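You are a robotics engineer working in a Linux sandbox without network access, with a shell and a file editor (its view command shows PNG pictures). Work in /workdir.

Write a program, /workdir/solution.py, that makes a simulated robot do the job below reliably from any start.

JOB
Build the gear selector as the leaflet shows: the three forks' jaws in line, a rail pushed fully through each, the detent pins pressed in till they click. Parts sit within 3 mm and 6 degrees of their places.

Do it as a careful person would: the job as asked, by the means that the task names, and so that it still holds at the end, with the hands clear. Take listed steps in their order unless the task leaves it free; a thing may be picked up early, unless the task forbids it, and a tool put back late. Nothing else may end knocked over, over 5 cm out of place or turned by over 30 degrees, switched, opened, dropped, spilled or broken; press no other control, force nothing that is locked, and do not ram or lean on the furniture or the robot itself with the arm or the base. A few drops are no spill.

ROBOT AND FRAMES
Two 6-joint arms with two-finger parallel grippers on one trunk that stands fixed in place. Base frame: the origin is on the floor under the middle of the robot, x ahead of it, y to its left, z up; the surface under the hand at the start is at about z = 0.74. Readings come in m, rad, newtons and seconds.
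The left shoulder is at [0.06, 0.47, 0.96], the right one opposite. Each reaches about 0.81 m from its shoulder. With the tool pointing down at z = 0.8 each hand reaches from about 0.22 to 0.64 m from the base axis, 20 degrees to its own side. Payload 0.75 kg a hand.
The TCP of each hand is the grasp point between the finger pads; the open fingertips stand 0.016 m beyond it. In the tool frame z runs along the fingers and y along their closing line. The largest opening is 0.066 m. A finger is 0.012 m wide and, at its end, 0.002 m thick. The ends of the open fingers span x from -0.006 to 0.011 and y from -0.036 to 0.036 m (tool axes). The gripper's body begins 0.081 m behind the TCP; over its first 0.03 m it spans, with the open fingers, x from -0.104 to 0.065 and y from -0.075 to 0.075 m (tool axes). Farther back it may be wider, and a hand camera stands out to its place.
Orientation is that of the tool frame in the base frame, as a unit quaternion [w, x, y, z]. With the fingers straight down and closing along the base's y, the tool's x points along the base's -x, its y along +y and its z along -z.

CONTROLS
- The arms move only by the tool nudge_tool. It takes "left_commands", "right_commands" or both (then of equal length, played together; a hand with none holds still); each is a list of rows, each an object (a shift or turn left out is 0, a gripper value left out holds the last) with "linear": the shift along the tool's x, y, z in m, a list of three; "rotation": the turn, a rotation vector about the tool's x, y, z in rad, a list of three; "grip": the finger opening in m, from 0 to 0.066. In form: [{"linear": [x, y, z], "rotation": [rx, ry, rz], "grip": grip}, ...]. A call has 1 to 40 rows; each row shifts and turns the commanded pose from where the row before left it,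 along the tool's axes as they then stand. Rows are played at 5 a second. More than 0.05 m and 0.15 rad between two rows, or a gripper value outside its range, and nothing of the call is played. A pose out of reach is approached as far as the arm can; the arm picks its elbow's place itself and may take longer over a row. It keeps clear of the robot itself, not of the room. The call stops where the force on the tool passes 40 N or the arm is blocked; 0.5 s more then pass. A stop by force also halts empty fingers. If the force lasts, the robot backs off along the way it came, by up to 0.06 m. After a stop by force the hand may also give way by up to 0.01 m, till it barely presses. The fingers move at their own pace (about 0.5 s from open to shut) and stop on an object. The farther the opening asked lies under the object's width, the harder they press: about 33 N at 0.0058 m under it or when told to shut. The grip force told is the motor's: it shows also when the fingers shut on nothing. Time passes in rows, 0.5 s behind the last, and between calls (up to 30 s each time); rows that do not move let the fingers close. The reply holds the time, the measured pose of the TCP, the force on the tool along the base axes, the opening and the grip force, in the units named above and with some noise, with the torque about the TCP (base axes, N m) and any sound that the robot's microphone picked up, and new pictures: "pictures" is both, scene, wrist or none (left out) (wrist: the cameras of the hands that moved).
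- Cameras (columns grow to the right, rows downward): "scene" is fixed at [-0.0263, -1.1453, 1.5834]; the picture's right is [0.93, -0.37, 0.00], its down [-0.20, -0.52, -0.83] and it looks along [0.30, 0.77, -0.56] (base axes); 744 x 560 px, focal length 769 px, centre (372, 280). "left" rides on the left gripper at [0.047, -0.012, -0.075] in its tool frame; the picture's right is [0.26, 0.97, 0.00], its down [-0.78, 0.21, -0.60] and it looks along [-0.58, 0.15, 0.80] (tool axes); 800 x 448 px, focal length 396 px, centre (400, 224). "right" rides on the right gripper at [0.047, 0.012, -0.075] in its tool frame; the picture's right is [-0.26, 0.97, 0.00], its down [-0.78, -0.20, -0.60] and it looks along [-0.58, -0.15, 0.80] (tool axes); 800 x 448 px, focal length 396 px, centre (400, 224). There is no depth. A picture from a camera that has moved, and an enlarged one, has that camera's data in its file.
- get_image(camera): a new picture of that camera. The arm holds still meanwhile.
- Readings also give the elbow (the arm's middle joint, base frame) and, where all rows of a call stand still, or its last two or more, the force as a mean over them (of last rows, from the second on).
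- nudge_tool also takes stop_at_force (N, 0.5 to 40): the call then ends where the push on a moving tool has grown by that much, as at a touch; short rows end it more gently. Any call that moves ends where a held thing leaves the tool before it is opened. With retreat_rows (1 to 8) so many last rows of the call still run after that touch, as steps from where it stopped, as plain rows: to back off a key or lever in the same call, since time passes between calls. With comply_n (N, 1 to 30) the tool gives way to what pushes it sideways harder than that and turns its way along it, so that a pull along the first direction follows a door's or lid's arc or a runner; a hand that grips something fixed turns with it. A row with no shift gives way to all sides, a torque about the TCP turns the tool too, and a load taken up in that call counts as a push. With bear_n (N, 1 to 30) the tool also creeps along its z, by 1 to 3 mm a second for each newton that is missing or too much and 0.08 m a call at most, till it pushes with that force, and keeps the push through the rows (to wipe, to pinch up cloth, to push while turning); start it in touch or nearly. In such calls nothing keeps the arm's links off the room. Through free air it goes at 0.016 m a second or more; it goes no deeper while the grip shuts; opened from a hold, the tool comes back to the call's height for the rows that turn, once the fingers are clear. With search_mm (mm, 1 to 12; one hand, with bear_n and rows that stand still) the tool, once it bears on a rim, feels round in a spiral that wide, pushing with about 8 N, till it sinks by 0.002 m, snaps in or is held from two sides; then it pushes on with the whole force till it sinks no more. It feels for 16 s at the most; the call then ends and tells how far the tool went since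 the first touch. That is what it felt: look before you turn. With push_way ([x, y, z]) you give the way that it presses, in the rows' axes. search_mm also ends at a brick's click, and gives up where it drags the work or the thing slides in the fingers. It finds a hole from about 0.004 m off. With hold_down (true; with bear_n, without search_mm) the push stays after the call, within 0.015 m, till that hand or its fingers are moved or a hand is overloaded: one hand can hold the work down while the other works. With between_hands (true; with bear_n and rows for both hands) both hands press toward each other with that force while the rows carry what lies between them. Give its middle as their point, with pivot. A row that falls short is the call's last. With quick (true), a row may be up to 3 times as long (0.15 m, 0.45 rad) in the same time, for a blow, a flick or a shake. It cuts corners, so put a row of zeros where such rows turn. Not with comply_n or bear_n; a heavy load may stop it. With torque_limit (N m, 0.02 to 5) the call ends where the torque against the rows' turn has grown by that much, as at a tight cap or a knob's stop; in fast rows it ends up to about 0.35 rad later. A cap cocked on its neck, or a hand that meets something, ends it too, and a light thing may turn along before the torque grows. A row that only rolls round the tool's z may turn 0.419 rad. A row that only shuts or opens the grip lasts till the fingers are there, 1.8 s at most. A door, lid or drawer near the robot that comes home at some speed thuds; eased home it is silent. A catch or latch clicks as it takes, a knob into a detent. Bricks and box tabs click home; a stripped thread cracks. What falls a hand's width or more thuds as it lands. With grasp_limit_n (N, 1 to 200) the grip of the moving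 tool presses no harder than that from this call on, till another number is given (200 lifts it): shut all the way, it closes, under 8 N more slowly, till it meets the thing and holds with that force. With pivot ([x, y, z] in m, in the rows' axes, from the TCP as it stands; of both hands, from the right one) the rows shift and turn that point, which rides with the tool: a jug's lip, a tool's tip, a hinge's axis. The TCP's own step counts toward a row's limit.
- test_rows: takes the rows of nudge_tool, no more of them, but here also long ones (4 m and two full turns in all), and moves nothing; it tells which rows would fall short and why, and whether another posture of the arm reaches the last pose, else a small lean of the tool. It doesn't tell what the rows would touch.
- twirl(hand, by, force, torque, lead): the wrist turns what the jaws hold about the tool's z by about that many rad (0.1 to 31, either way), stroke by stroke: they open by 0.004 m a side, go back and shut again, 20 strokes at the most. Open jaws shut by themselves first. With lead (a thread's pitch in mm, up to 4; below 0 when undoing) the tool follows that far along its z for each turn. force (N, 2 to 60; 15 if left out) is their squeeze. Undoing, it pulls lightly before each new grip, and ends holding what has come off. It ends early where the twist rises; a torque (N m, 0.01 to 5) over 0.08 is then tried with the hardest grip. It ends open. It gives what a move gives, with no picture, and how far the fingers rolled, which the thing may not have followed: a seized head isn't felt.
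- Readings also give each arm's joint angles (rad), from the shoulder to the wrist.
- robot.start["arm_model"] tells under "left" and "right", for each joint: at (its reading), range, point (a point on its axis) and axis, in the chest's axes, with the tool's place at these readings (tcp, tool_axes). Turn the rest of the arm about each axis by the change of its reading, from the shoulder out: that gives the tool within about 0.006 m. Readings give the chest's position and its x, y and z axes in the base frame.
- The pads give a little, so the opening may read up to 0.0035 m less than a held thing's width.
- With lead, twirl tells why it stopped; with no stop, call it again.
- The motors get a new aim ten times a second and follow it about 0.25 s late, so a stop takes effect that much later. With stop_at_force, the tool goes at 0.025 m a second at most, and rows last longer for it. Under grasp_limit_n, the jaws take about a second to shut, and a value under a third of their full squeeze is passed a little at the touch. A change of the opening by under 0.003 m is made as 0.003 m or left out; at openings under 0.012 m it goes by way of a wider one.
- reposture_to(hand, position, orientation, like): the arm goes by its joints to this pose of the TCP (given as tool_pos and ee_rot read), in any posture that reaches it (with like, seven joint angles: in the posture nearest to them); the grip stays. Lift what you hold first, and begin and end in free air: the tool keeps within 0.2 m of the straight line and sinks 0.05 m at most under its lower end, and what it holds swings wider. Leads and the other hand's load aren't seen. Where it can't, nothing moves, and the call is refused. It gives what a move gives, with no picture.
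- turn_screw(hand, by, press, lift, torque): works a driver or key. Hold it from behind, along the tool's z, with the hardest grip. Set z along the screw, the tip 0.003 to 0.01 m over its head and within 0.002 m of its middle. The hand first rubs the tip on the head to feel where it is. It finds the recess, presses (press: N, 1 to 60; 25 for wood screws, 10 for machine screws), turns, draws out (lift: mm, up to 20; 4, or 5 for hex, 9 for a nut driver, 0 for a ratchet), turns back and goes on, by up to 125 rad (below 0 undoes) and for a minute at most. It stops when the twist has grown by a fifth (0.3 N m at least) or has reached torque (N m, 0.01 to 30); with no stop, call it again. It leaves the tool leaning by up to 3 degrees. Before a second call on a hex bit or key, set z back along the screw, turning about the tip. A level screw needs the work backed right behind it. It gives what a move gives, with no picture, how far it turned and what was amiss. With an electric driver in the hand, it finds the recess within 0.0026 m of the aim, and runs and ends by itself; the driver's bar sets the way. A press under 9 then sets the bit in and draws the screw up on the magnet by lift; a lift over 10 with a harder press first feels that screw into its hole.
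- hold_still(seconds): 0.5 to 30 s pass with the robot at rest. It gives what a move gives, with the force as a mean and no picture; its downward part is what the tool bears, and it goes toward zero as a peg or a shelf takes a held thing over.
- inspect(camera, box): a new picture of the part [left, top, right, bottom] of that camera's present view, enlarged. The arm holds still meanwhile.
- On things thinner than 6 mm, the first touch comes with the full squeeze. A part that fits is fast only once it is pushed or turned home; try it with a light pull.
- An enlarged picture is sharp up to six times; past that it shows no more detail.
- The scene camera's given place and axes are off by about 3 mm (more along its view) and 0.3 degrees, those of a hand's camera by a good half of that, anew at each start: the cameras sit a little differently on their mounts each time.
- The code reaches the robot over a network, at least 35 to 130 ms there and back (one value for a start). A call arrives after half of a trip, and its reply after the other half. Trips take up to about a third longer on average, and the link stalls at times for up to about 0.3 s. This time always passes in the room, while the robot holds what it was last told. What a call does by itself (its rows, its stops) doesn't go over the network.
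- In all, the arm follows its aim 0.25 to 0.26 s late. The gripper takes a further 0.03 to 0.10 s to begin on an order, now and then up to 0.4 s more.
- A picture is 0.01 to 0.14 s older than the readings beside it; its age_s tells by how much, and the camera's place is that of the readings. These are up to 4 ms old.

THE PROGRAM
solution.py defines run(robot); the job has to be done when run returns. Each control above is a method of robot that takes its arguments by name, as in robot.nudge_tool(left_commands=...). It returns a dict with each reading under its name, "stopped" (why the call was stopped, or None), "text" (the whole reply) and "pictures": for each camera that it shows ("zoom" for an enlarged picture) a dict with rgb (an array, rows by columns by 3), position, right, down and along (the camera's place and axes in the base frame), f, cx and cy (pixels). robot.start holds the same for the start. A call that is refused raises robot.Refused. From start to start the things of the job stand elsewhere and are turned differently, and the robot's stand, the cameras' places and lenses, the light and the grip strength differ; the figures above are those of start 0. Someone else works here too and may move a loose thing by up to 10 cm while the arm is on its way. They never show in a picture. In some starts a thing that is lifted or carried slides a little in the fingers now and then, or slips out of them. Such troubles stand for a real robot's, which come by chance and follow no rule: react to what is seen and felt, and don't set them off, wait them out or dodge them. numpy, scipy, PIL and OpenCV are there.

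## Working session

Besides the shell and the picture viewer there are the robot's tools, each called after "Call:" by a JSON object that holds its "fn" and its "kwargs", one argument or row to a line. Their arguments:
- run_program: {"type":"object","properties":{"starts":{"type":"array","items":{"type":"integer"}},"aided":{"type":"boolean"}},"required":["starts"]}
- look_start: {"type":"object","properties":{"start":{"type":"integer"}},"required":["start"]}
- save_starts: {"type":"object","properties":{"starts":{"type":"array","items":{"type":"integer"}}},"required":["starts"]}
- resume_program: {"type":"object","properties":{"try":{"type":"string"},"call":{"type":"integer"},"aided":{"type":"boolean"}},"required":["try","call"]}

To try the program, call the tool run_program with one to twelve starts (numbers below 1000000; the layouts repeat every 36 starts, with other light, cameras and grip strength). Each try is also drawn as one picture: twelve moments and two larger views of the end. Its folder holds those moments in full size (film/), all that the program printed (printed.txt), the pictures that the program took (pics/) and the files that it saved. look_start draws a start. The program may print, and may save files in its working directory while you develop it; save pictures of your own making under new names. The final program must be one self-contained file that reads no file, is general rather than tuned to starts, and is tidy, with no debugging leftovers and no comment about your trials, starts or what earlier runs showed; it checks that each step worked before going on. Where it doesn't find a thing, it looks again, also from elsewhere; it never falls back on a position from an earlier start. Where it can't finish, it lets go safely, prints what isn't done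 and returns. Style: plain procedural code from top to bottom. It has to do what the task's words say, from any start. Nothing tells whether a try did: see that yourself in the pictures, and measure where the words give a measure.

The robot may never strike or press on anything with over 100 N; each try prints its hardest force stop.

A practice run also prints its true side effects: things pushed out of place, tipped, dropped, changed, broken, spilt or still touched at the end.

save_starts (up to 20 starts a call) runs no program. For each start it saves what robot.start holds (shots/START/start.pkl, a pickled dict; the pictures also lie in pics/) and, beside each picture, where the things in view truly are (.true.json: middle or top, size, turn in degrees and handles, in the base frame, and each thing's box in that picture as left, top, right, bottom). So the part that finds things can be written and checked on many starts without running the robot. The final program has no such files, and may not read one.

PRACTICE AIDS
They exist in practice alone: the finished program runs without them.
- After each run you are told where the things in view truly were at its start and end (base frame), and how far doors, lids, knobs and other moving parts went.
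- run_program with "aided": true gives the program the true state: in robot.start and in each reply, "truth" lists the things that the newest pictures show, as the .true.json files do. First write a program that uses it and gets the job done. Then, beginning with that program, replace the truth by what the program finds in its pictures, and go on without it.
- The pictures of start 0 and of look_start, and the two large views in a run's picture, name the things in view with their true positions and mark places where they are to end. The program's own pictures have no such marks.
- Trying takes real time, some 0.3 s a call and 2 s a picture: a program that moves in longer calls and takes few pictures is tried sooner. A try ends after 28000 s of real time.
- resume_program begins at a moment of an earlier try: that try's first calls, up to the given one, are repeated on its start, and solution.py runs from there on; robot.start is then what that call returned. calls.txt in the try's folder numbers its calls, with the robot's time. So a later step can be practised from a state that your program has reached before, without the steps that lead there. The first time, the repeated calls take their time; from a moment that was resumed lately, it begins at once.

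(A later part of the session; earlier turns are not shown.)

```bash
cd /workdir; cat src/40_motion.py
```

```text
# ------------------------------------------------------------------------------------------------ motion
# The joints lag behind their aims by a sag and by friction, which depends on the way they last moved. Each
# aim is set ahead by that lag; what error remains is trimmed out on the last stretch of a fine move.

LAG_BY_TORQUE = np.array([0, 3.25, 1.2, 10, 5, 10]) * 1e-3
LAG_MIDDLE = np.array([0, 1.0, 2.0, 0, 0, 0]) * 1e-3
FRICTION = np.array([2.6, 8.0, 6.0, 3.0, 3.0, 2.5]) * 1e-3
FRICTION_BY_TORQUE = np.array([0, 1.65, 0.3, 0, 0, 0]) * 1e-3
FULLY_OPEN = 66.0


def read_joints(reply, hand):
    """The joint readings, which come in coarse steps, refined by the tool's and the elbow's."""
    q = np.array(reply[hand + "_joint angles"])[JOINT_INDEX] * JOINT_SIGN[hand]
    frames = links(hand, q)
    twists, tool, elbow = joint_twists(frames), frames[-1][:3, 3], frames[2][:3, 3]
    turned = Rotation.from_quat(np.roll(reply[hand + "_ee_rot"], -1)) * Rotation.from_matrix(frames[-1][:3, :3]).inv()
    miss = np.r_[1000 * np.array(reply[hand + "_tool_pos"]) - tool, 1000 * np.array(reply[hand + "_elbow"]) - elbow,
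                 turned.as_rotvec(), np.zeros(6)]
    slopes = np.r_[twists[:3] + np.cross(twists[3:].T, tool).T, (twists[:3] + np.cross(twists[3:].T, elbow).T) * (1, 1, 0, 0, 0, 0),
                   twists[3:], np.eye(6)]
    weights = np.repeat([10, 3, 1200, 1600, 1600], 3)
    return q + np.linalg.lstsq(slopes * weights[:, None], miss * weights, rcond=None)[0]


def note(reply):
    """Takes in the readings of a reply."""
    for hand, arm in S.arm.items():
        arm.reading = read_joints(reply, hand)
        arm.opening, arm.force = 1000 * reply[hand + "_opening"], np.array(reply[hand + "_ft_force"])
        if arm.held is not None:
            arm.held.T = tool_pose(hand) @ inv(arm.held.grasp)
    heard = reply["text"].partition("heard:")[2]
    S.clicked = S.clicked or "snap" in heard or "click" in heard
    return reply


def gravity_torques(hand, q):
    frames = links(hand, q)
    lumps = ((frames[2][:3, 3], 0.80, 2), (frames[3][:3, 3], 0.78, 3), (frames[4][:3, 3], 0.38, 6))
    twists, torques = joint_twists(frames), np.zeros(6)
    for point, mass, joints in lumps:
        weight = -9.81e-3 * mass * Z
        torques[:joints] += (np.r_[weight, np.cross(point, weight)] @ twists)[:joints]
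    return torques


def lag(hand, reading, way):
    """Reading less aim for joints that have last moved this way (1 or -1, or 0 for slack ones)."""
    torques = gravity_torques(hand, reading)
    return LAG_MIDDLE + LAG_BY_TORQUE * torques - way * (FRICTION + FRICTION_BY_TORQUE * abs(torques))


def reposture(hand, reading):
    """Goes by the joints to a posture as it reads; this also makes the commanded pose known."""
    arm = S.arm[hand]
    T = links(hand, reading)[-1]
    like = np.insert(reading * JOINT_SIGN[hand], 2, 0.0)
    arm.way = np.sign(reading - arm.reading)
    note(S.robot.reposture_to(hand=hand, position=list(T[:3, 3] / 1000), like=list(like),
                              orientation=list(np.roll(Rotation.from_matrix(T[:3, :3]).as_quat(), 1))))
    arm.command, arm.aim, arm.planned, arm.trim, arm.synced = T, reading, arm.reading, np.eye(4), True


def rows_to(hand, aim, steady=False):
    """The rows that take the commanded pose on to a posture. The robot keeps four decimals of each.

    The arm follows small turns only in jerks, so a steady move leaves them out.
    """
    arm = S.arm[hand]
    step = to_twist(inv(arm.command) @ arm.trim @ links(hand, aim)[-1])
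    if (norm(step[:3]) > 48 or norm(step[3:]) > 0.14) and abs(aim - arm.aim).max() > 0.01:
        return rows_to(hand, (arm.aim + aim) / 2) + rows_to(hand, aim)
    step = np.r_[step[:3].round(1), step[3:].round(4) * (not steady or norm(step[3:]) > 0.009)]
    arm.command, arm.aim = arm.command @ from_twist(step), aim
    return [{"linear": list(step[:3] / 1000), "rotation": list(step[3:])}]


def follow(hand, path, grip=None, steady=False):
    """Moves through true postures, one a row."""
    arm, rows = S.arm[hand], []
    for reading in np.array(path) - S.errors[JOINT_ERRORS[hand]]:
        change = reading - arm.planned
        moving = (change * arm.way > 0) | (abs(change) > 0.002)
        way = np.where(moving, np.sign(change), arm.way)
        ahead = lag(hand, reading, way)
        if not rows and way[1] != arm.way[1]:
            rows += rows_to(hand, np.where(way != arm.way, arm.planned - ahead, arm.aim))
        rows += rows_to(hand, np.where(moving, reading - ahead, arm.aim), steady)
        arm.planned, arm.way = np.where(moving, reading, arm.planned), way
    if grip is not None:
        rows[0]["grip"] = grip / 1000
    play(hand, rows + [{}])


def play(hand, rows):
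    for k in range(0, len(rows), 40):
        reply = note(S.robot.nudge_tool(**{hand + "_commands": rows[k:k + 40]}))
        if reply["stopped"]:
            S.arm[hand].synced = False
            raise Trouble(f"the {hand} arm was stopped: {reply['stopped']}")


def joint_steps(hand, nodes, speed=28.0):
    """Postures along straight joint moves through nodes, so many mm a row, easing in and out."""
    fine = np.concatenate([np.linspace(a, b, 20, endpoint=False) for a, b in zip(nodes, nodes[1:])] + [nodes[-1:]])
    places = links(hand, fine)[-1][:, :3, 3]
    effort = np.maximum(norm(np.diff(places, axis=0), axis=1), 260 * norm(np.diff(fine, axis=0), axis=1))
    covered = np.r_[0, np.cumsum(effort + 1e-9)]
    count = int(covered[-1] / speed) + 3
    pace = np.minimum(1, np.minimum(np.arange(count) + 1, count - np.arange(count)) / 3)
    spots = np.cumsum(pace) / pace.sum() * covered[-1]
    return np.array([np.interp(spots, covered, column) for column in fine.T]).T


def straight_steps(hand, start, end, step=8.0):
    """Postures along the straight line between two world poses of the tool."""
    twist = to_twist(inv(start) @ end)
    count = int(max(norm(twist[:3]), 200 * norm(twist[3:])) / step) + 1
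    return posture_for(hand, np.array([start @ from_twist(twist * (k + 1) / count) for k in range(count)]))


def go_straight(hand, end, step=8.0, grip=None):
    if not S.arm[hand].synced:
        reposture(hand, S.arm[hand].reading)
    follow(hand, straight_steps(hand, tool_pose(hand), end, step), grip, steady=True)


def about(point, spin):
    """The turn by a rotation vector about a point."""
    return pose(point) @ from_twist(np.r_[NOTHING, spin]) @ pose(-point)


def steer(hand, advance, correction):
    """Moves the aim on by a small shift and a small correction, both in the world; the correction stays."""
    arm, before = S.arm[hand], S.arm[hand].reading
    arm.trim = inv(S.base) @ correction @ S.base @ arm.trim
    step = to_twist(inv(arm.command) @ inv(S.base) @ pose(advance) @ correction @ S.base @ arm.command)
    step = np.r_[step[:3].round(1), step[3:].round(4)]
    arm.command = arm.command @ from_twist(step)
    arm.aim = solve_joints(hand, inv(arm.trim) @ arm.command)
    play(hand, [{"linear": list(step[:3] / 1000), "rotation": list(step[3:])}, {}])
    arm.planned, arm.way = arm.reading, np.where(abs(arm.reading - before) > 0.0015, np.sign(arm.reading - before), arm.way)


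def take_up_play(hand, goal):
    """Moves the shoulder's aim across the joint's wide play if the shoulder has to turn round to reach a pose."""
    arm = S.arm[hand]
    wanted = (posture_for(hand, goal) - posture(hand))[1]
    way = np.sign(wanted)
    slack = way * (arm.reading - lag(hand, arm.reading, way) - solve_joints(hand, arm.command))[1]
    if abs(wanted) > 0.002 and slack > 0.013:
        arm.way[1] = way
        play(hand, rows_to(hand, arm.aim + way * (slack - 0.007) * np.eye(6)[1]))


def creep(hand, end, way, key, step, lead, beyond=0.0, slack=0.0):
    """Steers a key point of the moving tool along the line that leads to a pose, and on beyond it.

    It ends early when the tool is held up and the aim has got ahead by the lead. Sideways errors within the
    slack are left to what guides the tool. Gives the distance that is left.
    """
    behind, patience = 0.0, 3
    while True:
        tool = tool_pose(hand)
        miss = carry(end, key) - carry(tool, key)
        left, spin = miss @ way, to_twist(end @ inv(tool))[3:]
        aside, there = miss - left * way, left < 0.3 - beyond
        if behind >= (lead if left > 0 else min(lead, 2.5)) or (there and (slack or norm(aside) < 0.9 or not patience)):
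            return left
        spin *= 0.8 * (norm(spin) > 0.008 and left > (25 if slack else 3 * step) and behind < step / 2)
        advance, patience = (0, patience - 1) if there else (min(step, max(left + beyond, 0.8)), patience)
        correction = pose(0.6 * max(norm(aside) - slack, 0) * unit(aside)) @ about(carry(tool, key), spin)
        if advance:
            take_up_play(hand, pose(advance * way) @ correction @ tool)
        steer(hand, advance * way, correction)
        resisted = advance * (1.0 if S.arm[hand].force @ way < -3 else 0.4)
        behind = max(0.0, behind + resisted - 1.5 * (carry(tool_pose(hand), key) - carry(tool, key)) @ way)


def feel_in(hand, way):
    """Has the robot feel round for the hole with the peg that it holds, and push it in gently."""
    arm = S.arm[hand]
    ahead = links(hand, posture_for(hand, pose(5 * way) @ tool_pose(hand)) - S.errors[JOINT_ERRORS[hand]])[-1]
    push_way = unit((inv(links(hand, arm.reading)[-1]) @ ahead)[:3, 3])
    arm.synced = False
    note(S.robot.nudge_tool(**{hand + "_commands": [{}] * 3}, bear_n=9, search_mm=3, push_way=list(push_way)))


def stir(hand, way, key):
    """Wriggles a held part that has caught on a rim, under the push that it has, till it slips on."""
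    start, last = carry(tool_pose(hand), key), np.eye(4)
    across = along_z(NOTHING, way, X)
    for k in range(12):
        wriggle = pose(carry(across @ turn(2, 1.1 * k), (0.5 + 0.3 * k) * X)) @ about(start, (-1) ** k * min(0.02 + 0.005 * k, 0.04) * way)
        steer(hand, NOTHING, wriggle @ inv(last))
        last = wriggle
        if (carry(tool_pose(hand), key) - start) @ way > 1.5:
            break
    steer(hand, NOTHING, inv(last))


def lean_on(hand, key, force):
    """Moves the aim so that the soft joints press a key point of the tool down with a few newtons nearer to a force."""
    arm = S.arm[hand]
    frames = links(hand, arm.reading)
    more = np.clip(force * Z - arm.force, -6, 6) * (0.6, 0.6, 1) / 1000
    torques = np.r_[more, np.cross(carry(frames[-1], key), more)] @ joint_twists(frames)
    play(hand, rows_to(hand, arm.aim - LAG_BY_TORQUE * torques) + [{}])


def relax(hand):
    """Sets the aim to where the arm pushes on nothing."""
    arm = S.arm[hand]
    if not arm.synced:
        reposture(hand, arm.reading)
    arm.planned, arm.way, arm.trim = arm.reading, np.zeros(6), np.eye(4)
    note(S.robot.nudge_tool(**{hand + "_commands": rows_to(hand, arm.reading - lag(hand, arm.reading, 0)) + [{}]}))


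def set_grip(hand, opening):
    note(S.robot.nudge_tool(**{hand + "_commands": [{"grip": opening / 1000}, {}, {}]}))
    return S.arm[hand].opening


def picture_from(camera):
    note(S.robot.hold_still(seconds=0.5))
    return localise(make_view(camera, S.robot.get_image(camera=camera)["pictures"][camera]))


def enlarge(view, corners):
    """An enlarged part of what a camera shows, which has just given this view."""
    zoom = make_view(view.camera, S.robot.inspect(camera=view.camera, box=[int(c) for c in corners])["pictures"]["zoom"])
    zoom.T = view.T @ inv(view.told) @ zoom.told
    return zoom


def close_views(camera, part):
    """A camera's enlarged views of those details of a part that it should see."""
    view, model, views = picture_from(camera), MODELS[part.kind], []
    shown = shown_edges(model, part.T, view, np.concatenate([view.arms, all_screens(part)]))
    for middle, radius in model.details:
        pixel, depth = project(view, carry(part.T, middle))
        if depth < 25 or (norm(shown.points - middle, axis=1) < radius).sum() < 10:
            continue
        half = view.size * np.clip(radius * view.f / depth / view.size[1], 1 / 12, 1 / 2)
        low = np.clip(pixel - half, 0, view.size - 2 * half)
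        if half[1] < 0.4 * view.size[1]:
            views.append(enlarge(view, [*low, *(low + 2 * half)]))
        elif not any(view is other for other in views):
            views.append(view)
    return views
```

```bash
cd /workdir; cat dev/dv.py; cat dev/lg.sh; cat dev/t62.py; cat dev/pics.py
```

```text
import sys,pickle,json,glob,time,os
sys.path.insert(0,'/workdir/dev')
import numpy as np, cv2
import main as M
from main import *
from vis import mont
np.set_printoptions(linewidth=200,suppress=True,precision=2)
def start_of(n): return pickle.load(open(f'/workdir/shots/{n%36}/start.pkl','rb'))
def truth_of(n):
    out={}
    for f in glob.glob(f'/workdir/shots/{n%36}/pics/*.true.json'):
        for t in json.load(open(f))['things']: out[(t['name'],)+tuple(t['centre'])]=t
    return list(out.values())
def origin_of(n):
    c=min((t['centre'] for t in truth_of(n) if t['name']=='cranked fork'),key=lambda c:c[0])
    return np.array([c[0]*1e3-85,c[1]*1e3-235.5,740])
def draw(view,items,sc=1,occl=True):
    im=cv2.resize(view.rgb,None,fx=sc,fy=sc,interpolation=cv2.INTER_CUBIC)
    for model,T in items:
        sh=shown_edges(model,T,view,view.arms if occl else None)
        for p,w in zip(sh.pixels,sh.weight): cv2.circle(im,tuple(int(a) for a in np.round((p*sc-.5)*8)),8,(255,0,0) if w==1 else (0,80,255),-1,cv2.LINE_AA,3)
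    return im
def drawboxes(im,view,boxes,col=(255,255,0),sc=1):
    for b in boxes:
        C=np.array([b[3]+(np.array(s)*b[4])@b[:3] for s in product((-1,1),repeat=3)]); u,z=project(view,C)
        for i in range(8):
            for k in(1,2,4):
                if i&k==0 and z[i]>5 and z[i|k]>5: cv2.line(im,tuple(int(a) for a in u[i]*sc),tuple(int(a) for a in u[i|k]*sc),col,1,cv2.LINE_AA)
    return im
class Rec:
    def __init__(s,robot):
        s._r=robot; s.start=robot.start; s.Refused=robot.Refused; s.calls=[]; s._n=0; s._f=open('rec2.pkl','wb')
        pickle.dump(dict(s.start,pictures={c:dict(p,rgb=cv2.imencode('.png',p['rgb'])[1]) for c,p in (s.start.get('pictures') or {}).items()}),s._f)
    def _put(s,name,k,r):
        if isinstance(r,dict):
            pics={}
            for c,p in (r.get('pictures') or {}).items(): pics[c]=dict(p,rgb=s._n); s._n+=1
            r=dict(r,pictures=pics)
        pickle.dump((len(s.calls),name,k,r),s._f); s._f.flush(); s.calls.append(None)
    def __getattr__(s,name):
        def f(**k):
            try: r=getattr(s._r,name)(**k)
            except s.Refused as e: s._put(name,k,e.args); raise
            s._put(name,k,r); return r
        return f
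    def save(s): s._f.close()
def load_rec(run):
    d=rundir(run)
    if os.path.exists(d+'/rec.pkl'): return pickle.load(open(d+'/rec.pkl','rb'))
    f=open(d+'/rec2.pkl','rb'); start=pickle.load(f); calls=[]
    files=sorted((p for p in glob.glob(d+'/pics/*.png') if not os.path.basename(p).startswith('000_')),key=lambda p:int(os.path.basename(p).split('_')[0]))
    while True:
        try: i,n,k,r=pickle.load(f)
        except EOFError: break
        calls+=[('',{},None)]*(i-len(calls))+[(n,k,r)]
    pics=[p for _,_,r in calls if isinstance(r,dict) for p in r['pictures'].values()]
    for p,name in zip(pics,files[len(files)-len(pics):]): p['rgb']=name
    return dict(start=start,calls=calls,extra=None)
class End(BaseException): pass
def unpk(r): return dict(r,pictures={c:dict(p,rgb=cv2.imread(p['rgb'])[...,::-1].copy() if isinstance(p['rgb'],str) else cv2.imdecode(p['rgb'],1)) for c,p in r['pictures'].items()})
def rundir(run): return sorted(glob.glob(f'/workdir/runs/{run}*'))[-1]
class Replay:
    class Refused(Exception): pass
    def __init__(s,run=None,stop=None,start=None):
        if start is not None: s.start=start; return
        d=load_rec(run); s.start=unpk(d['start']); s.calls=d['calls']; s.i=0; s.stop=stop or len(s.calls); s.extra=d['extra']; s.n=int(rundir(run).split('start')[-1])
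    def __getattr__(s,name):
        def f(**k):
            if s.i>=s.stop or s.calls[s.i][0]!=name: raise End(s.i,name)
            r=s.calls[s.i][2]; s.i+=1
            if not isinstance(r,dict): raise s.Refused(*r)
            return unpk(r)
        return f
def ncall(): return len(getattr(S.robot,'calls',[])) if 'i' not in vars(S.robot) else S.robot.i
D6=np.array([1,1,1,57.3,57.3,57.3])
def verbose():
    if hasattr(M,'_v'): return
    M._v=1
    def patch(name,after=None,before=None):
        f=getattr(M,name)
        def g(*a,**k):
            fr=sys._getframe(1); pre=before(fr,*a,**k) if before else None
            try: r=f(*a,**k)
            except Trouble as e:
                if not hasattr(e,'told'): e.told=1; LOG('TROUBLE in',name,ncall(),e)
                raise
            if after: after(fr,pre,r,*a,**k)
            return r
        setattr(M,name,g)
    def loc(fr,T0,v,*a,**k):
        d=to_twist(inv(T0)@v.T); LOG('  view call',ncall()-1,v.camera,'q %.2f n %d'%(v.quality,v.count),'corr %.1fmm %.2fdeg'%(norm(d[:3]),norm(d[3:])/DEG))
    patch('localise',loc,lambda fr,v,**k: predict_camera(v)[0])
    def st(fr,pre,r,hand,*a,**k):
        L=fr.f_locals
        if fr.f_code.co_name=='creep': logstep(hand,L['end'],L['way'],L['key'],L['behind'],LAST[0])
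        else: LOG('    stir',ncall()-1,(carry(tool_pose(hand),L['key'])-L['start']).round(1),np.round(LAST[0][hand+'_ft_force']))
    patch('steer',st)
    patch('lean_on',lambda fr,pre,r,h,key,f: LOG('    lean',ncall()-1,carry(tool_pose(h),key).round(1),'F',S.arm[h].force.round(),'lag',((S.arm[h].reading-S.arm[h].aim)*1e3).round(),'q',(S.arm[h].reading*1e3).round()))
    def nt(fr,pre,r,*a):
        LAST[0]=r
        if sound(r): LOG('  SOUND',ncall()-1,sound(r))
    patch('note',nt)
    def snap(fr,*a):
        if isinstance(S.robot,Rec): pickle.dump({k:v for k,v in vars(S).items() if k!='robot'},open('snap%d.pkl'%ncall(),'wb'))
    patch('work_on',None,snap); patch('take_up_play',lambda fr,pre,r,*a: ncall()>pre and LOG('    play taken up'),lambda *a: ncall())
    def fp(fr,pre,r,kind,T,views,belief,but=None,*a,**k):
        who=fr.f_code.co_name
        if who=='<genexpr>': who=fr.f_back.f_code.co_name
        if who in('refit','measure_held'):
            d=to_twist(inv(but.T)@r.T) if who=='refit' else to_twist(inv(tool_pose(fr.f_locals['hand']))@r.T@but.grasp)
            LOG(' ',who,ncall(),kind,'q %.2f n %d doubt %.2f'%(r.quality,r.count,doubt_about(but,r.information+belief)[0]),(d*D6).round(1),' '.join('%s%.2f'%(v.camera[0],f/max(s,1)) for v,f,s in zip(views,r.found,r.sought)))
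        if who=='check_bench' and r.quality<0.75*but.plain: LOG('  bench',kind,'q %.2f n %d was %.2f'%(r.quality,r.count,but.plain))
    patch('fit_part',fp)
    patch('survey',lambda *a,**k: inventory(),lambda *a,**k: LOG('SURVEY',ncall()))
    patch('make_move',None,lambda fr,m: LOG('MOVE',ncall(),describe(m),'cpu %d'%time.process_time()))
    for n in('push_rail','press_pin'): patch(n,None,lambda fr,*a,n=n: LOG(n.upper(),ncall()))
    def ex(fr,pre,r,part):
        near=min((p for p in PLACES if p.kind==part.kind),key=lambda p: norm(p.T[:3,3]-part.T[:3,3]))
        LOG(' examined',ncall(),part.kind,middle_of(part).round(1),part.T[:3,2].round(3),'short',shortfall(part,near),(part.T[:3,3]-near.T[:3,3]).round(1) if shortfall(part,near) is not None else '')
    patch('examine',ex)
    patch('set_grip',lambda fr,pre,r,hand,o: LOG(' grip',ncall()-1,hand,o,'->',round(r,1)))
    patch('creep',lambda fr,pre,r,*a,**k: LOG(' crept',ncall()-1,fr.f_code.co_name,'left %.1f'%r))
    patch('feel_in',lambda fr,pre,r,h,w: LOG(' felt',ncall()-1,LAST[0]['stopped'],[l for l in LAST[0]['text'].split('\n') if 'since the' in l],S.arm[h].force.round()))
    for n in('work_on','lay_down','tidy_up','take_hold','set_down','check_bench'): patch(n)
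def gated(robot):
    import fcntl,ctypes
    f=open('/workdir/tmp/gate%d'%(os.getpid()%5),'w'); fcntl.flock(f,fcntl.LOCK_EX)
    M.begin(robot); M.survey(M.get_bearings()); f.close()
    import gc; gc.collect(); ctypes.CDLL('libc.so.6').malloc_trim(0)
    M.assemble(); M.finish()
VIEWS=[]; LAST=[None]
LOGF=[None]
def LOG(*a):
    if LOGF[0] is None: print(*a)
    else: print(*a,file=LOGF[0],flush=True)
def wrap(body):
    def run(robot):
        open('main_used.py','w').write(open(M.__file__).read()); r=Rec(robot); LOGF[0]=open('log.txt','w'); verbose(); VIEWS.clear()
        try: body(r)
        finally: r.save()
    return run
def resumed(run,call,then=None):
    def body(robot):
        S.__dict__.update(pickle.load(open(rundir(run)+'/snap%d.pkl'%call,'rb'))); S.robot=robot; robot.start=unpk(load_rec(run)['start']); robot.calls+=[('',{},None)]*call
        for p in S.parts: p.relayed=getattr(p,'relayed',False); p.handy=getattr(p,'handy',False)
        S.clicked=False; S.doubted=getattr(S,'doubted',[]); S.started=True; S.squeeze=0
        (then or M.assemble)()
    return wrap(body)
def replay(body,run,stop=None,quiet=False):
    r=Replay(run,stop); VIEWS.clear()
    verbose()
    if quiet: LOGF[0]=open(os.devnull,'w')
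    try: body(r)
    except End as e: print('replay ended',e.args)
    LOGF[0]=None
    return r
def truth_parts(things,origin):
    out=[]
    for t in things:
        c=np.array(t['centre'])*1e3-origin; yaw=t['yaw']*DEG; d=np.array([np.cos(yaw),np.sin(yaw),0]); n=t['name']
        if n=='cranked fork': out.append(Record(kind=n,T=pose(c)@turn(2,yaw+np.pi/2)@shift(-30.5,0,-55)))
        elif n=='straight fork':
            T=pose(c)@turn(2,yaw+np.pi/2)@shift(z=-55)
            out.append(Record(kind=n,T=T,tilt=t['tilt']))
        elif n=='shift rail':
            if c[2]<8.4: d[2]=0.0145
            out.append(Record(kind='rail',T=along_z(c,-d,np.cross(Z,d))@shift(z=-112.5)))
        elif n=='detent pin': out.append(Record(kind='pin',T=along_z(c,d,np.cross(Z,d))@shift(z=-14)))
    for p in out: p.done=p.clicked=p.exact=p.relayed=p.handy=False; p.plain=0; p.quality=1
    return out
def ortho(v,T,x0,x1,z0,z1,y=0,sc=6,step=5,gamma=0.8):
    a,b=np.meshgrid(np.arange(x0,x1,1/sc),np.arange(z1,z0,-1/sc)); u,_=project(v,carry(T,np.dstack([a,0*a+y,b])))
    im=cv2.remap(np.uint8(255*(v.rgb/255)**gamma),(u[...,0]-.5).astype('f'),(u[...,1]-.5).astype('f'),cv2.INTER_CUBIC)
    for x in range(x0,x1,step):
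        for z in range(z1,z0,-step): cv2.circle(im,((x-x0)*sc,(z1-z)*sc),2 if x%10==0 and z%10==0 else 1,(255,0,0),-1)
    for x in range(x0,x1,10): cv2.putText(im,str(x),((x-x0)*sc,12),0,.45,(255,255,0))
    for z in range(z1,z0,-10): cv2.putText(im,str(z),(0,(z1-z)*sc),0,.45,(255,255,0))
    return im
def load_det(n):
    d=pickle.load(open(f'/workdir/tmp/det{n}.pkl','rb'))
    S.base,S.errors,S.white,S.arm,S.mount=d['base'],d['errors'],d['white'],d['arm'],d['mount']; S.parts=[]; S.leaflet=None
    return d['views'],d['first']
def compare(n,parts=None):
    tp=truth_parts(truth_of(n),origin_of(n)); parts=S.parts if parts is None else parts; out=[]
    mid=lambda p: carry(p.T,MODELS[p.kind].middle)
    used=set()
    for t in tp:
        c=[(norm(mid(p)-mid(t)),k) for k,p in enumerate(parts) if p.kind==t.kind]
        if not c or min(c)[0]>40: out.append('%s MISSING@%s'%(t.kind[:3],mid(t).round())); continue
        d,k=min(c); p=parts[k]; used.add(k)
        ax=2 if MODELS[p.kind].round else 0
        a=np.degrees(np.arccos(np.clip(p.T[:3,ax]@t.T[:3,ax],-1,1)))
        if p.kind=='straight fork': a=min(a,180-a)
        out.append('%s %.1f/%.0f q%.2f'%(t.kind[:3],d,a,p.quality))
    for k,p in enumerate(parts):
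        if k not in used: out.append('EXTRA %s@%s q%.2f'%(p.kind[:3],mid(p).round(),p.quality))
    return ' | '.join(out)
LEAF=pickle.load(open('/workdir/dev/leaf.pkl','rb'))
def true_leaflet(n): return pose(-origin_of(n))@LEAF[n%36]
def views_of(run,stop=None,log=False,hook=None):
    """re-localise every picture of a run, whatever the moves were"""
    d=load_rec(run); begin(Replay(start=unpk(d['start']))); out=[]
    for i,(name,k,r) in enumerate(d['calls'][:stop]):
        if not isinstance(r,dict): continue
        if 'left_opening' in r: note(r)
        if r.get('pictures'):
            r=unpk(r)
            for c,p in r['pictures'].items():
                cam=k['camera'] if c=='zoom' else c
                if S.base is None: v=find_housing(p)
                else:
                    v=make_view(cam,p); T0=v.T; v=M.localise(v); dd=to_twist(inv(T0)@v.T)
                    if log: print(len(out),'call',i,cam,'q %.2f n %d corr %.1fmm %.2fdeg'%(v.quality,v.count,norm(dd[:3]),norm(dd[3:])/DEG))
                v.call=i; out.append(v)
                if hook: hook(v,len(out)-1)
    return out
def fake_state(n):
    """a world with the true parts of layout n, arms parked"""
    begin(Replay(start=start_of(n))); S.base=S.first_base=pose(-origin_of(n)); S.fixes=[]
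    S.parts=truth_parts(truth_of(n),origin_of(n))
    S.leaflet=true_leaflet(n)
    for h in HANDS: S.arm[h].reading=S.arm[h].parked=choose_parking(h)
def describe(m):
    t=m.take.T@m.take.grasp.T; l=m.leave.T@m.leave.grasp.T
    return '%s %s%s c%.1f(%.1f+%.1f) w%d tilt %d/%d z%d'%(m.part.kind[:3],m.take.hand[0],'' if m.station.home else ' DRAG' if m.dragged else ' RELAY',m.cost,m.take.cost,getattr(m.leave,'cost',0),m.take.grasp.width,np.degrees(np.arccos(-t[2,2])),np.degrees(np.arccos(min(1,-l[2,2]))),carry(m.take.grasp.T,np.array([3,0,10]))[2])

def logstep(hand,end,way,key,asked,reply):
    d=carry(tool_pose(hand),key)-carry(end,key); left=-d@way; r=to_twist(tool_pose(hand)@inv(end))[3:]*1e3
    LOG('    step %d behind %.1f left %.1f side'%(ncall()-1,asked,left),(d+left*way).round(1),'rot',r.round(),'F',np.round(reply[hand+'_ft_force'],0),reply['stopped'] or '')
def sound(reply):
    return ' '.join(l for l in reply['text'].split('\n') if 'sound' in l.lower() or 'heard' in l.lower() or 'thud' in l.lower())
def inventory():
    for p in S.parts: LOG('part',p.kind,middle_of(p).round(1),p.T[:3,2].round(2),'%.2f'%p.quality)
def joint_log(run):
    """per nudge/reposture call: (call, hand, aim, reading before, reading after, rows, reply text)"""
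    d=load_rec(run); out=[]; cmd={}; rd=read_joints
    last={h:rd(d['start'],h) for h in HANDS}
    for i,(name,k,r) in enumerate(d['calls']):
        if not isinstance(r,dict): continue
        if name=='reposture_to':
            w,x,y,z=k['orientation']; cmd[k['hand']]=pose(np.array(k['position'])*1e3,Rotation.from_quat([x,y,z,w]).as_matrix())
        if name=='nudge_tool':
            for h in HANDS:
                if h+'_commands' in k and h in cmd:
                    for row in k[h+'_commands']:
                        cmd[h]=cmd[h]@from_twist(np.r_[np.array(row.get('linear',[0,0,0]))*1e3,row.get('rotation',[0,0,0])])
                    if r['stopped'] or 'bear_n' in k: del cmd[h]
                    else: out.append(Record(call=i,hand=h,aim=solve_joints(h,cmd[h]),before=last[h],after=rd(r,h),rows=len(k[h+'_commands']),opening=r[h+'_opening'],t=r['t'],force=np.array(r[h+'_ft_force'])))
        if 'left_opening' in r: last={h:rd(r,h) for h in HANDS}
    return out
def at(run,call):
    """the state of a run at a snapshot, replaying on from there"""
    r=Replay(run); r.i=call; verbose(); S.__dict__.update(pickle.load(open(rundir(run)+'/snap%d.pkl'%call,'rb'))); S.robot=r
    S.doubted=getattr(S,'doubted',[]); S.squeeze=0; return r
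def plan(place):
    for S.squeeze in (0,.8,1.6):
        m=M.next_move(place)
        if m: return m
#!/bin/bash
# brief log of a run
grep -v "view call\|  step\|measure_held\|  refit\| grip \|take_hold left\|^part" /workdir/runs/$1*/log.txt | cut -c1-${2:-130}
# tool path per call, from the snapshot's calibration:  RUN hand a b
from dv import *
run,h,a,b=sys.argv[1],sys.argv[2],int(sys.argv[3]),int(sys.argv[4])
snaps=sorted(int(f.split('snap')[1][:-4]) for f in glob.glob(rundir(run)+'/snap*.pkl'))
r=at(run,min(snaps,key=lambda x:abs(x-a)))
for i in range(a,b+1):
    n,k,rep=r.calls[i]
    if not isinstance(rep,dict) or h+'_opening' not in rep: continue
    T=tool_pose(h,read_joints(rep,h)+S.errors[JOINT_ERRORS[h]])
    print(i,n[:5],len(k.get(h+'_commands',[])),'t%.1f'%rep['t'],carry(T,np.array([3,0,9.])).round(1),'y',T[:3,1].round(2),'z',T[:3,2].round(2),'op %.1f'%(rep[h+'_opening']*1e3),np.round(rep[h+'_ft_force']),(rep['stopped'] or '')[:60],sound(rep))
from dv import *
d=load_rec(sys.argv[1]); ims=[]
if sys.argv[2]=='list':
    print([(i,n[0],k['camera']) for i,(n,k,r) in enumerate(d['calls']) if int(sys.argv[3])<=i<=int(sys.argv[4]) and isinstance(r,dict) and r.get('pictures')]); sys.exit()
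for i in map(int,sys.argv[2:]):
    im=list(unpk(d['calls'][i][2])['pictures'].values())[0]['rgb']; im=cv2.resize(im,(640,int(640*im.shape[0]/im.shape[1]))); im=np.uint8(255*(im/255)**.8)
    cv2.putText(im,str(i),(5,20),0,.7,(255,255,0),2); ims.append(im)
h=max(i.shape[0] for i in ims); ims=[np.pad(i,((0,h-i.shape[0]),(0,0),(0,0))) for i in ims]+[np.zeros((h,640,3),np.uint8)]*(len(ims)%2)
cv2.imwrite('/workdir/tmp/a.png',np.vstack([np.hstack(ims[k:k+2]) for k in range(0,len(ims),2)])[...,::-1])
```

```bash
cd /workdir; awk '/^ *[0-9]+/{ if ($1+0>=555 && $1+0<=720) print }' runs/034_start179/log.txt | cut -c1-190 | head -150
```

```text
(no output)
```

```bash
cd /workdir; grep -n "MOVE\|TROUBLE\|crept" runs/034_start179/log.txt | cut -c1-150 | sed -n 1,90p
```

```text
95:MOVE 157 cra l c3.0(0.6+1.9) w10 tilt 14/14 z99 cpu 78
110: crept 173 take_hold left -2.1
137: crept 213 feed_in left -3.4
148: crept 223 feed_in left 0.8
159:MOVE 243 str l c3.1(0.6+1.9) w10 tilt 15/14 z99 cpu 87
172: crept 257 take_hold left -0.7
192: crept 287 feed_in left -0.2
203: crept 297 feed_in left 6.2
218: crept 311 feed_in left 0.5
235:MOVE 335 cra l RELAY c6.0(0.6+1.9) w10 tilt 15/14 z99 cpu 95
248: crept 349 take_hold left 0.0
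250:TROUBLE in set_down 353 the left arm was stopped: stopped in row 24 (left hand): the held thing left the tool; the commanded pose is now the measu
251:TROUBLE in tidy_up 353 the cranked fork has slipped out of the fingers
278:MOVE 407 cra r RELAY c8.1(2.1+3.0) w10 tilt 24/75 z47 cpu 103
291: crept 420 take_hold left -0.2
307: crept 447 feed_in left -0.4
312: crept 451 feed_in left -0.1
320:MOVE 472 cra r c3.0(0.6+1.9) w10 tilt 0/0 z99 cpu 108
332: crept 485 take_hold left -0.7
345: crept 505 feed_in left -0.3
357: crept 516 feed_in left 0.1
374:MOVE 540 rai r c1.1(0.4+0.7) w12 tilt 16/14 z69 cpu 118
386: crept 553 take_hold left -0.2
404: crept 586 feed_in left 0.2
408: crept 589 feed_in left 133.5
427: crept 621 feed_in left -1.5
430: crept 623 feed_in left 133.5
447: crept 653 feed_in left -0.5
451: crept 656 feed_in left 133.5
467: crept 685 feed_in left -0.1
496: crept 713 feed_in left -0.1
525: crept 754 take_hold left -0.2
548: crept 788 feed_in left -0.6
565:MOVE 815 rai r c1.2(0.4+0.8) w12 tilt 16/16 z69 cpu 136
578: crept 829 take_hold left -0.5
600: crept 866 feed_in left -1.5
628: crept 893 feed_in left 0.3
657: crept 934 take_hold left -0.2
686: crept 971 feed_in left -0.8
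703:MOVE 999 rai r RELAY c8.9(2.9+0.6) w12 tilt 21/15 z124 cpu 150
715: crept 1012 take_hold left -0.2
731: crept 1042 feed_in left -0.8
736: crept 1046 feed_in left 0.7
747:MOVE 1075 rai r c1.2(0.4+0.8) w12 tilt 16/14 z69 cpu 158
759: crept 1088 take_hold left 0.3
776: crept 1120 feed_in left 0.2
780: crept 1123 feed_in left 133.3
796: crept 1152 feed_in left 0.2
800: crept 1155 feed_in left 133.4
819: crept 1187 feed_in left -0.2
823: crept 1190 feed_in left 133.5
839: crept 1219 feed_in left -0.2
868: crept 1247 feed_in left 7.5
869:TROUBLE in set_down 1249 the rail doesn't go in
883: crept 1276 feed_in left 0.1
888: crept 1280 feed_in left 1.7
899:MOVE 1307 rai r c1.3(0.5+0.8) w12 tilt 16/14 z69 cpu 175
912: crept 1321 take_hold left 0.1
914:TROUBLE in set_down 1325 the right arm was stopped: stopped in row 15 (right hand): the held thing left the tool; the commanded pose is now the me
915:TROUBLE in tidy_up 1325 the rail has slipped out of the fingers
939:MOVE 1366 rai r c1.2(0.4+0.8) w12 tilt 15/14 z69 cpu 187
953: crept 1381 take_hold left -0.9
971: crept 1414 feed_in left -0.5
975: crept 1417 feed_in left 133.5
991: crept 1446 feed_in left -0.2
995: crept 1449 feed_in left 133.3
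1012: crept 1480 feed_in left -0.8
1016: crept 1483 feed_in left 133.7
1032: crept 1513 feed_in left 0.1
1061: crept 1541 feed_in left 8.6
1062:TROUBLE in set_down 1543 the rail doesn't go in
1079: crept 1576 feed_in left -0.2
1084: crept 1580 feed_in left 1.2
1091:MOVE 1603 rai r c1.2(0.4+0.8) w12 tilt 14/14 z69 cpu 206
1103: crept 1616 take_hold left 0.1
1121: crept 1649 feed_in left -0.9
1149: crept 1676 feed_in left 9.3
1167: crept 1707 feed_in left -1.1
1191: crept 1744 take_hold left -0.4
1216: crept 1782 feed_in left -0.8
1233:MOVE 1809 pin l c3.1(0.9+2.2) w18 tilt 44/45 z4 cpu 228
1247: crept 1824 take_hold left 0.2
1262: crept 1849 feed_in left -3.6
1266: crept 1852 feed_in left 4.9
1302: crept 1906 press_pin left -0.1
1314: crept 1917 press_pin left -0.0
1341:MOVE 1949 pin l c4.7(2.0+2.6) w18 tilt 34/54 z4 cpu 248
1356: crept 1965 take_hold left -1.8
1368: crept 1985 feed_in left -0.6
1374: crept 1990 feed_in left 3.5
```

```bash
cd /workdir; sed -n 386,500p runs/034_start179/log.txt | cut -c1-150
```

```text
 crept 553 take_hold left -0.2
 grip 554 right 0 -> 11.1
  view call 558 right q 0.00 n 0 corr 0.0mm 0.00deg
  view call 561 scene q 0.63 n 1149 corr 0.6mm 0.02deg
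  measure_held 562 rail q 0.66 n 23 doubt 7.06 [ 0.1 -0.  -0.5 -0.1  0.1  0.3] r0.66
  view call 565 left q 0.62 n 337 corr 0.2mm 0.02deg
  measure_held 568 rail q 0.54 n 131 doubt 1.31 [ 0.4 -0.3 -0.6  0.1  0.1 -0.3] r0.70 l0.71 l0.41
  view call 570 left q 0.61 n 360 corr 0.4mm 0.03deg
  measure_held 573 rail q 0.52 n 241 doubt 1.17 [ 0.  -0.1 -0.2  0.   0.1 -0.1] r0.72 l0.69 l0.41 l0.71 l0.40
  view call 575 left q 0.61 n 358 corr 0.2mm 0.02deg
  measure_held 578 rail q 0.52 n 353 doubt 1.05 [ 0.  -0.1 -0.1  0.   0.  -0.1] r0.72 l0.70 l0.41 l0.69 l0.40 l0.69 l0.41
    step 580 behind 0.0 left 14.0 side [-0.1  0.  -2. ] rot [-4. -1.  1.] F [-4. -2.  0.] 
    step 581 behind 0.0 left 11.1 side [-0.3  0.  -1.4] rot [-4. -2.  3.] F [-6. -2. -0.] 
    step 582 behind 0.0 left 9.2 side [-0.3  0.  -0.9] rot [-5. -2.  3.] F [-6. -3. -1.] 
    step 583 behind 0.1 left 5.2 side [0.4 0.  0.7] rot [-4. -4.  2.] F [-7. -2.  0.] 
    step 584 behind 0.0 left 1.8 side [ 0.5  0.  -0.1] rot [-4. -3.  1.] F [-7. -3.  0.] 
    step 585 behind 0.0 left 0.4 side [ 0.1  0.  -0.1] rot [-4. -3.  2.] F [-7. -3.  0.] 
    step 586 behind 0.0 left 0.2 side [ 0.1  0.  -0. ] rot [-4. -3.  2.] F [-6. -4. -1.] 
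 crept 586 feed_in left 0.2
    step 587 behind 0.0 left 133.8 side [1.3 0.  0.4] rot [-7. -4.  0.] F [-8. -6.  1.] 
    step 588 behind 2.2 left 133.5 side [ 1.7  0.  -0.6] rot [-8.  2. -0.] F [ -8. -11.   0.] 
    step 589 behind 6.7 left 133.5 side [ 2.8  0.  -1.5] rot [-12.   2.   0.] F [ -8. -14.   0.] 
 crept 589 feed_in left 133.5
  view call 592 right q 0.00 n 0 corr 0.0mm 0.00deg
  view call 595 scene q 0.62 n 1091 corr 0.6mm 0.02deg
  measure_held 596 rail q 0.66 n 23 doubt 7.04 [-0.8  0.4  0.9 -0.  -0.6  0.1] r0.66
  view call 598 left q 0.63 n 373 corr 0.2mm 0.02deg
  measure_held 601 rail q 0.55 n 131 doubt 1.29 [ 0.8  0.  -0.6  0.1  0.1 -0.2] r0.66 l0.72 l0.43
  view call 603 left q 0.63 n 374 corr 0.3mm 0.01deg
  measure_held 606 rail q 0.54 n 235 doubt 1.15 [-0.  -0.2 -0.   0.   0.1 -0.2] r0.65 l0.74 l0.43 l0.73 l0.43
  view call 608 left q 0.63 n 361 corr 0.2mm 0.02deg
  measure_held 611 rail q 0.54 n 341 doubt 1.05 [-0.  -0.1 -0.1  0.   0.1 -0.1] r0.67 l0.74 l0.43 l0.73 l0.43 l0.75 l0.42
    step 613 behind 0.0 left 13.4 side [0.3 0.  1.7] rot [ 6.  3. -7.] F [-6. -3.  1.] 
    step 614 behind 0.0 left 10.0 side [1. 0. 1.] rot [ 6.  0. -1.] F [-7. -2. -0.] 
    step 615 behind 0.0 left 7.8 side [-0.2  0.   0.6] rot [6. 1. 2.] F [-6. -2. -1.] 
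    step 616 behind 0.0 left 4.5 side [-0.1  0.   0.4] rot [7. 1. 2.] F [-7. -2.  1.] 
    step 617 behind 0.0 left 1.4 side [-0.5  0.  -0.2] rot [6. 1. 5.] F [-6. -3.  1.] 
    step 618 behind 0.0 left 0.5 side [-0.8  0.  -0.7] rot [6. 2. 5.] F [-6. -2.  0.] 
    step 619 behind 0.0 left -0.9 side [1.  0.  0.1] rot [ 6. -1.  3.] F [-7. -4. -1.] 
    step 620 behind 0.0 left -1.1 side [1.2 0.  0.1] rot [ 7. -1.  3.] F [-7. -3. -0.] 
    step 621 behind 0.0 left -1.5 side [0.5 0.  0.2] rot [7. 0. 4.] F [-3. -1. -1.] 
 crept 621 feed_in left -1.5
    step 622 behind 0.0 left 133.5 side [ 0.8  0.  -0.9] rot [4. 1. 1.] F [-6. -6.  1.] 
    step 623 behind 4.3 left 133.5 side [ 1.9  0.  -1.7] rot [-2. -1.  3.] F [-7. -9.  1.] 
 crept 623 feed_in left 133.5
  view call 626 right q 0.00 n 0 corr 0.0mm 0.00deg
  view call 629 scene q 0.61 n 1067 corr 0.7mm 0.02deg
  measure_held 630 rail q 0.69 n 25 doubt 5.23 [-0.5  0.   0.1 -0.1  0.2  0.4] r0.69
  view call 632 left q 0.60 n 373 corr 0.3mm 0.03deg
  measure_held 635 rail q 0.55 n 134 doubt 1.30 [ 0.5 -0.2 -0.2  0.1  0.1 -0.2] r0.69 l0.71 l0.43
  view call 637 left q 0.61 n 366 corr 0.4mm 0.01deg
  measure_held 640 rail q 0.54 n 238 doubt 1.16 [ 0.  -0.1 -0.1  0.   0.1 -0.1] r0.69 l0.71 l0.43 l0.70 l0.43
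  view call 642 left q 0.60 n 362 corr 0.5mm 0.01deg
  measure_held 645 rail q 0.53 n 341 doubt 1.05 [ 0.  0. -0.  0.  0. -0.] r0.69 l0.73 l0.42 l0.71 l0.43 l0.72 l0.42
    step 647 behind 0.0 left 13.9 side [-0.7  0.  -0.6] rot [-1.  3.  4.] F [-6. -2. -0.] 
    step 648 behind 0.0 left 10.6 side [-0.7  0.   0.1] rot [-1.  2.  4.] F [-6. -2. -0.] 
    step 649 behind 0.0 left 8.2 side [-0.4  0.  -0.2] rot [-2.  1.  4.] F [-7. -2. -0.] 
    step 650 behind 0.0 left 5.0 side [ 0.4  0.  -0.6] rot [-2.  0.  3.] F [-6. -2.  0.] 
    step 651 behind 0.0 left 2.4 side [ 0.3  0.  -0.1] rot [-2. -1.  5.] F [-6. -3. -1.] 
    step 652 behind 0.0 left -0.2 side [-1.   0.  -0.2] rot [-2.  1.  5.] F [-6. -3.  0.] 
    step 653 behind 0.0 left -0.5 side [ 0.3  0.  -0. ] rot [-2. -0.  4.] F [-8. -2. -1.] 
 crept 653 feed_in left -0.5
    step 654 behind 0.0 left 133.5 side [ 2.   0.  -0.6] rot [-5.  0.  4.] F [-6. -5.  0.] 
    step 655 behind 2.6 left 133.5 side [ 2.5  0.  -1.2] rot [-10.   0.   5.] F [ -8. -10.   0.] 
    step 656 behind 7.7 left 133.5 side [ 2.9  0.  -2.1] rot [-16.   1.   2.] F [ -8. -13.   0.] 
 crept 656 feed_in left 133.5
  view call 659 right q 0.00 n 0 corr 0.0mm 0.00deg
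  view call 662 scene q 0.61 n 1059 corr 0.5mm 0.02deg
  measure_held 663 rail q 0.68 n 26 doubt 5.14 [-0.1  0.3  0.6 -0.1  0.5  0.3] r0.68
  view call 665 left q 0.63 n 363 corr 0.2mm 0.03deg
  measure_held 668 rail q 0.56 n 134 doubt 1.25 [ 0.1 -0.1 -0.3  0.   0.  -0.1] r0.69 l0.75 l0.42
  view call 670 left q 0.63 n 368 corr 0.4mm 0.02deg
  measure_held 673 rail q 0.55 n 244 doubt 1.09 [-0.1 -0.1 -0.1  0.   0.1 -0.1] r0.69 l0.75 l0.42 l0.73 l0.42
  view call 675 left q 0.64 n 358 corr 0.0mm 0.00deg
  measure_held 678 rail q 0.54 n 350 doubt 0.99 [-0.   0.  -0.1  0.   0.  -0. ] r0.69 l0.73 l0.42 l0.73 l0.42 l0.76 l0.43
    step 680 behind 0.0 left 13.9 side [-1.1  0.   1.1] rot [5. 3. 4.] F [-5. -2.  0.] 
    step 681 behind 0.0 left 10.9 side [-1.   0.  -0.2] rot [5. 3. 4.] F [-5. -3. -1.] 
    step 682 behind 0.0 left 8.2 side [1.3 0.  0.2] rot [6. 1. 1.] F [-6. -3. -1.] 
    step 683 behind 0.0 left 4.8 side [ 0.3  0.  -0.1] rot [6. 2. 2.] F [-5. -3. -0.] 
    step 684 behind 0.0 left 1.2 side [-0.2  0.  -0.2] rot [6. 2. 2.] F [-6. -2.  1.] 
    step 685 behind 0.0 left -0.1 side [0.6 0.  0.3] rot [7. 1. 1.] F [-6. -3. -0.] 
 crept 685 feed_in left -0.1
    step 686 behind 0.0 left 132.8 side [ 0.8  0.  -0.9] rot [ 5. -1.  4.] F [-8. -4.  1.] 
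    step 687 behind 1.2 left 126.0 side [ 0.2  0.  -0.9] rot [ 4. -2.  6.] F [-6. -3. -0.] 
    step 688 behind 0.0 left 120.7 side [ 0.2  0.  -0.4] rot [ 5. -3.  8.] F [-7. -3. -2.] 
    step 689 behind 0.0 left 115.4 side [-0.2  0.  -0.2] rot [5. 3. 3.] F [-7. -3. -1.] 
    step 690 behind 0.0 left 111.3 side [-0.8  0.  -0. ] rot [ 3.  3. -1.] F [-7. -3.  0.] 
    step 691 behind 0.0 left 105.6 side [-0.8  0.  -0.5] rot [ 3.  2. -0.] F [-7. -4.  1.] 
    step 692 behind 0.0 left 100.5 side [-0.4  0.  -0.4] rot [2. 0. 2.] F [-8. -4. -0.] 
    step 693 behind 0.0 left 95.5 side [-0.5  0.  -1. ] rot [ 3. -1.  3.] F [-8. -4.  0.] 
    step 694 behind 0.0 left 90.3 side [-0.3  0.  -1.2] rot [ 2. -0.  4.] F [-8. -4.  1.] 
    step 695 behind 0.0 left 85.5 side [-0.2  0.  -0.9] rot [ 3. -0.  4.] F [-9. -5.  1.] 
    step 696 behind 0.0 left 81.0 side [-0.1  0.  -0.9] rot [ 2. -1.  5.] F [-8. -5.  0.] 
    step 697 behind 0.0 left 76.3 side [ 0.  0. -1.] rot [ 2. -1.  5.] F [-8. -4.  0.] 
    step 698 behind 0.0 left 71.4 side [-0.2  0.  -0.5] rot [ 2. -0.  3.] F [-8. -5.  0.] 
    step 699 behind 0.0 left 65.9 side [-0.7  0.  -0.6] rot [ 3. -0. -0.] F [-7. -5.  1.] 
    step 700 behind 0.0 left 60.3 side [-0.2  0.  -0.8] rot [ 2. -2.  3.] F [-8. -5.  1.] 
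    step 701 behind 0.0 left 56.0 side [-0.3  0.  -0.7] rot [ 2. -0.  4.] F [-7. -4.  1.] 
    step 702 behind 0.0 left 50.8 side [-0.1  0.  -0.8] rot [ 2. -0.  4.] F [-8. -6.  1.] 
    step 703 behind 0.0 left 46.2 side [-0.1  0.  -0.5] rot [1. 0. 3.] F [-7. -5.  1.] 
    step 704 behind 0.0 left 41.7 side [ 0.   0.  -0.7] rot [ 2. -2.  4.] F [-9. -6.  1.] 
    step 705 behind 0.0 left 36.7 side [-0.4  0.  -0.5] rot [ 2. -2.  2.] F [-9. -5.  2.] 
    step 706 behind 0.0 left 31.7 side [-0.3  0.  -0.8] rot [ 2. -2.  1.] F [-8. -6.  3.] 
    step 707 behind 0.0 left 26.3 side [-0.4  0.  -0.5] rot [ 3. -2.  2.] F [-9. -6.  2.] 
    step 708 behind 0.0 left 20.9 side [-0.3  0.  -0.4] rot [ 3. -3.  3.] F [-10.  -7.   2.] 
    step 709 behind 0.0 left 16.6 side [-0.3  0.  -0.2] rot [ 3. -3.  2.] F [-9. -7.  3.] 
    step 710 behind 0.0 left 11.5 side [-0.3  0.  -0.1] rot [ 2. -3.  1.] F [-9. -6.  2.] 
    step 711 behind 0.0 left 6.2 side [-0.4  0.   0.1] rot [ 2. -3.  2.] F [-10.  -7.   3.] 
    step 712 behind 0.0 left 0.4 side [-0.3  0.   0.2] rot [ 3. -3.  2.] F [-10.  -8.   4.] 
    step 713 behind 0.0 left -0.1 side [-0.2  0.   0.2] rot [ 3. -2.  4.] F [-10.  -8.   4.] 
 crept 713 feed_in left -0.1
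 grip 715 right 22 -> 22.3
  view call 721 scene q 0.60 n 2399 corr 0.5mm 0.02deg
  view call 726 right q 0.68 n 519 corr 0.3mm 0.04deg
  refit 729 rail q 0.58 n 272 doubt 0.53 [-0.1  1.1 -0.7  0.9  0.3 -0. ] s0.62 s0.32 r0.60 r0.64
```

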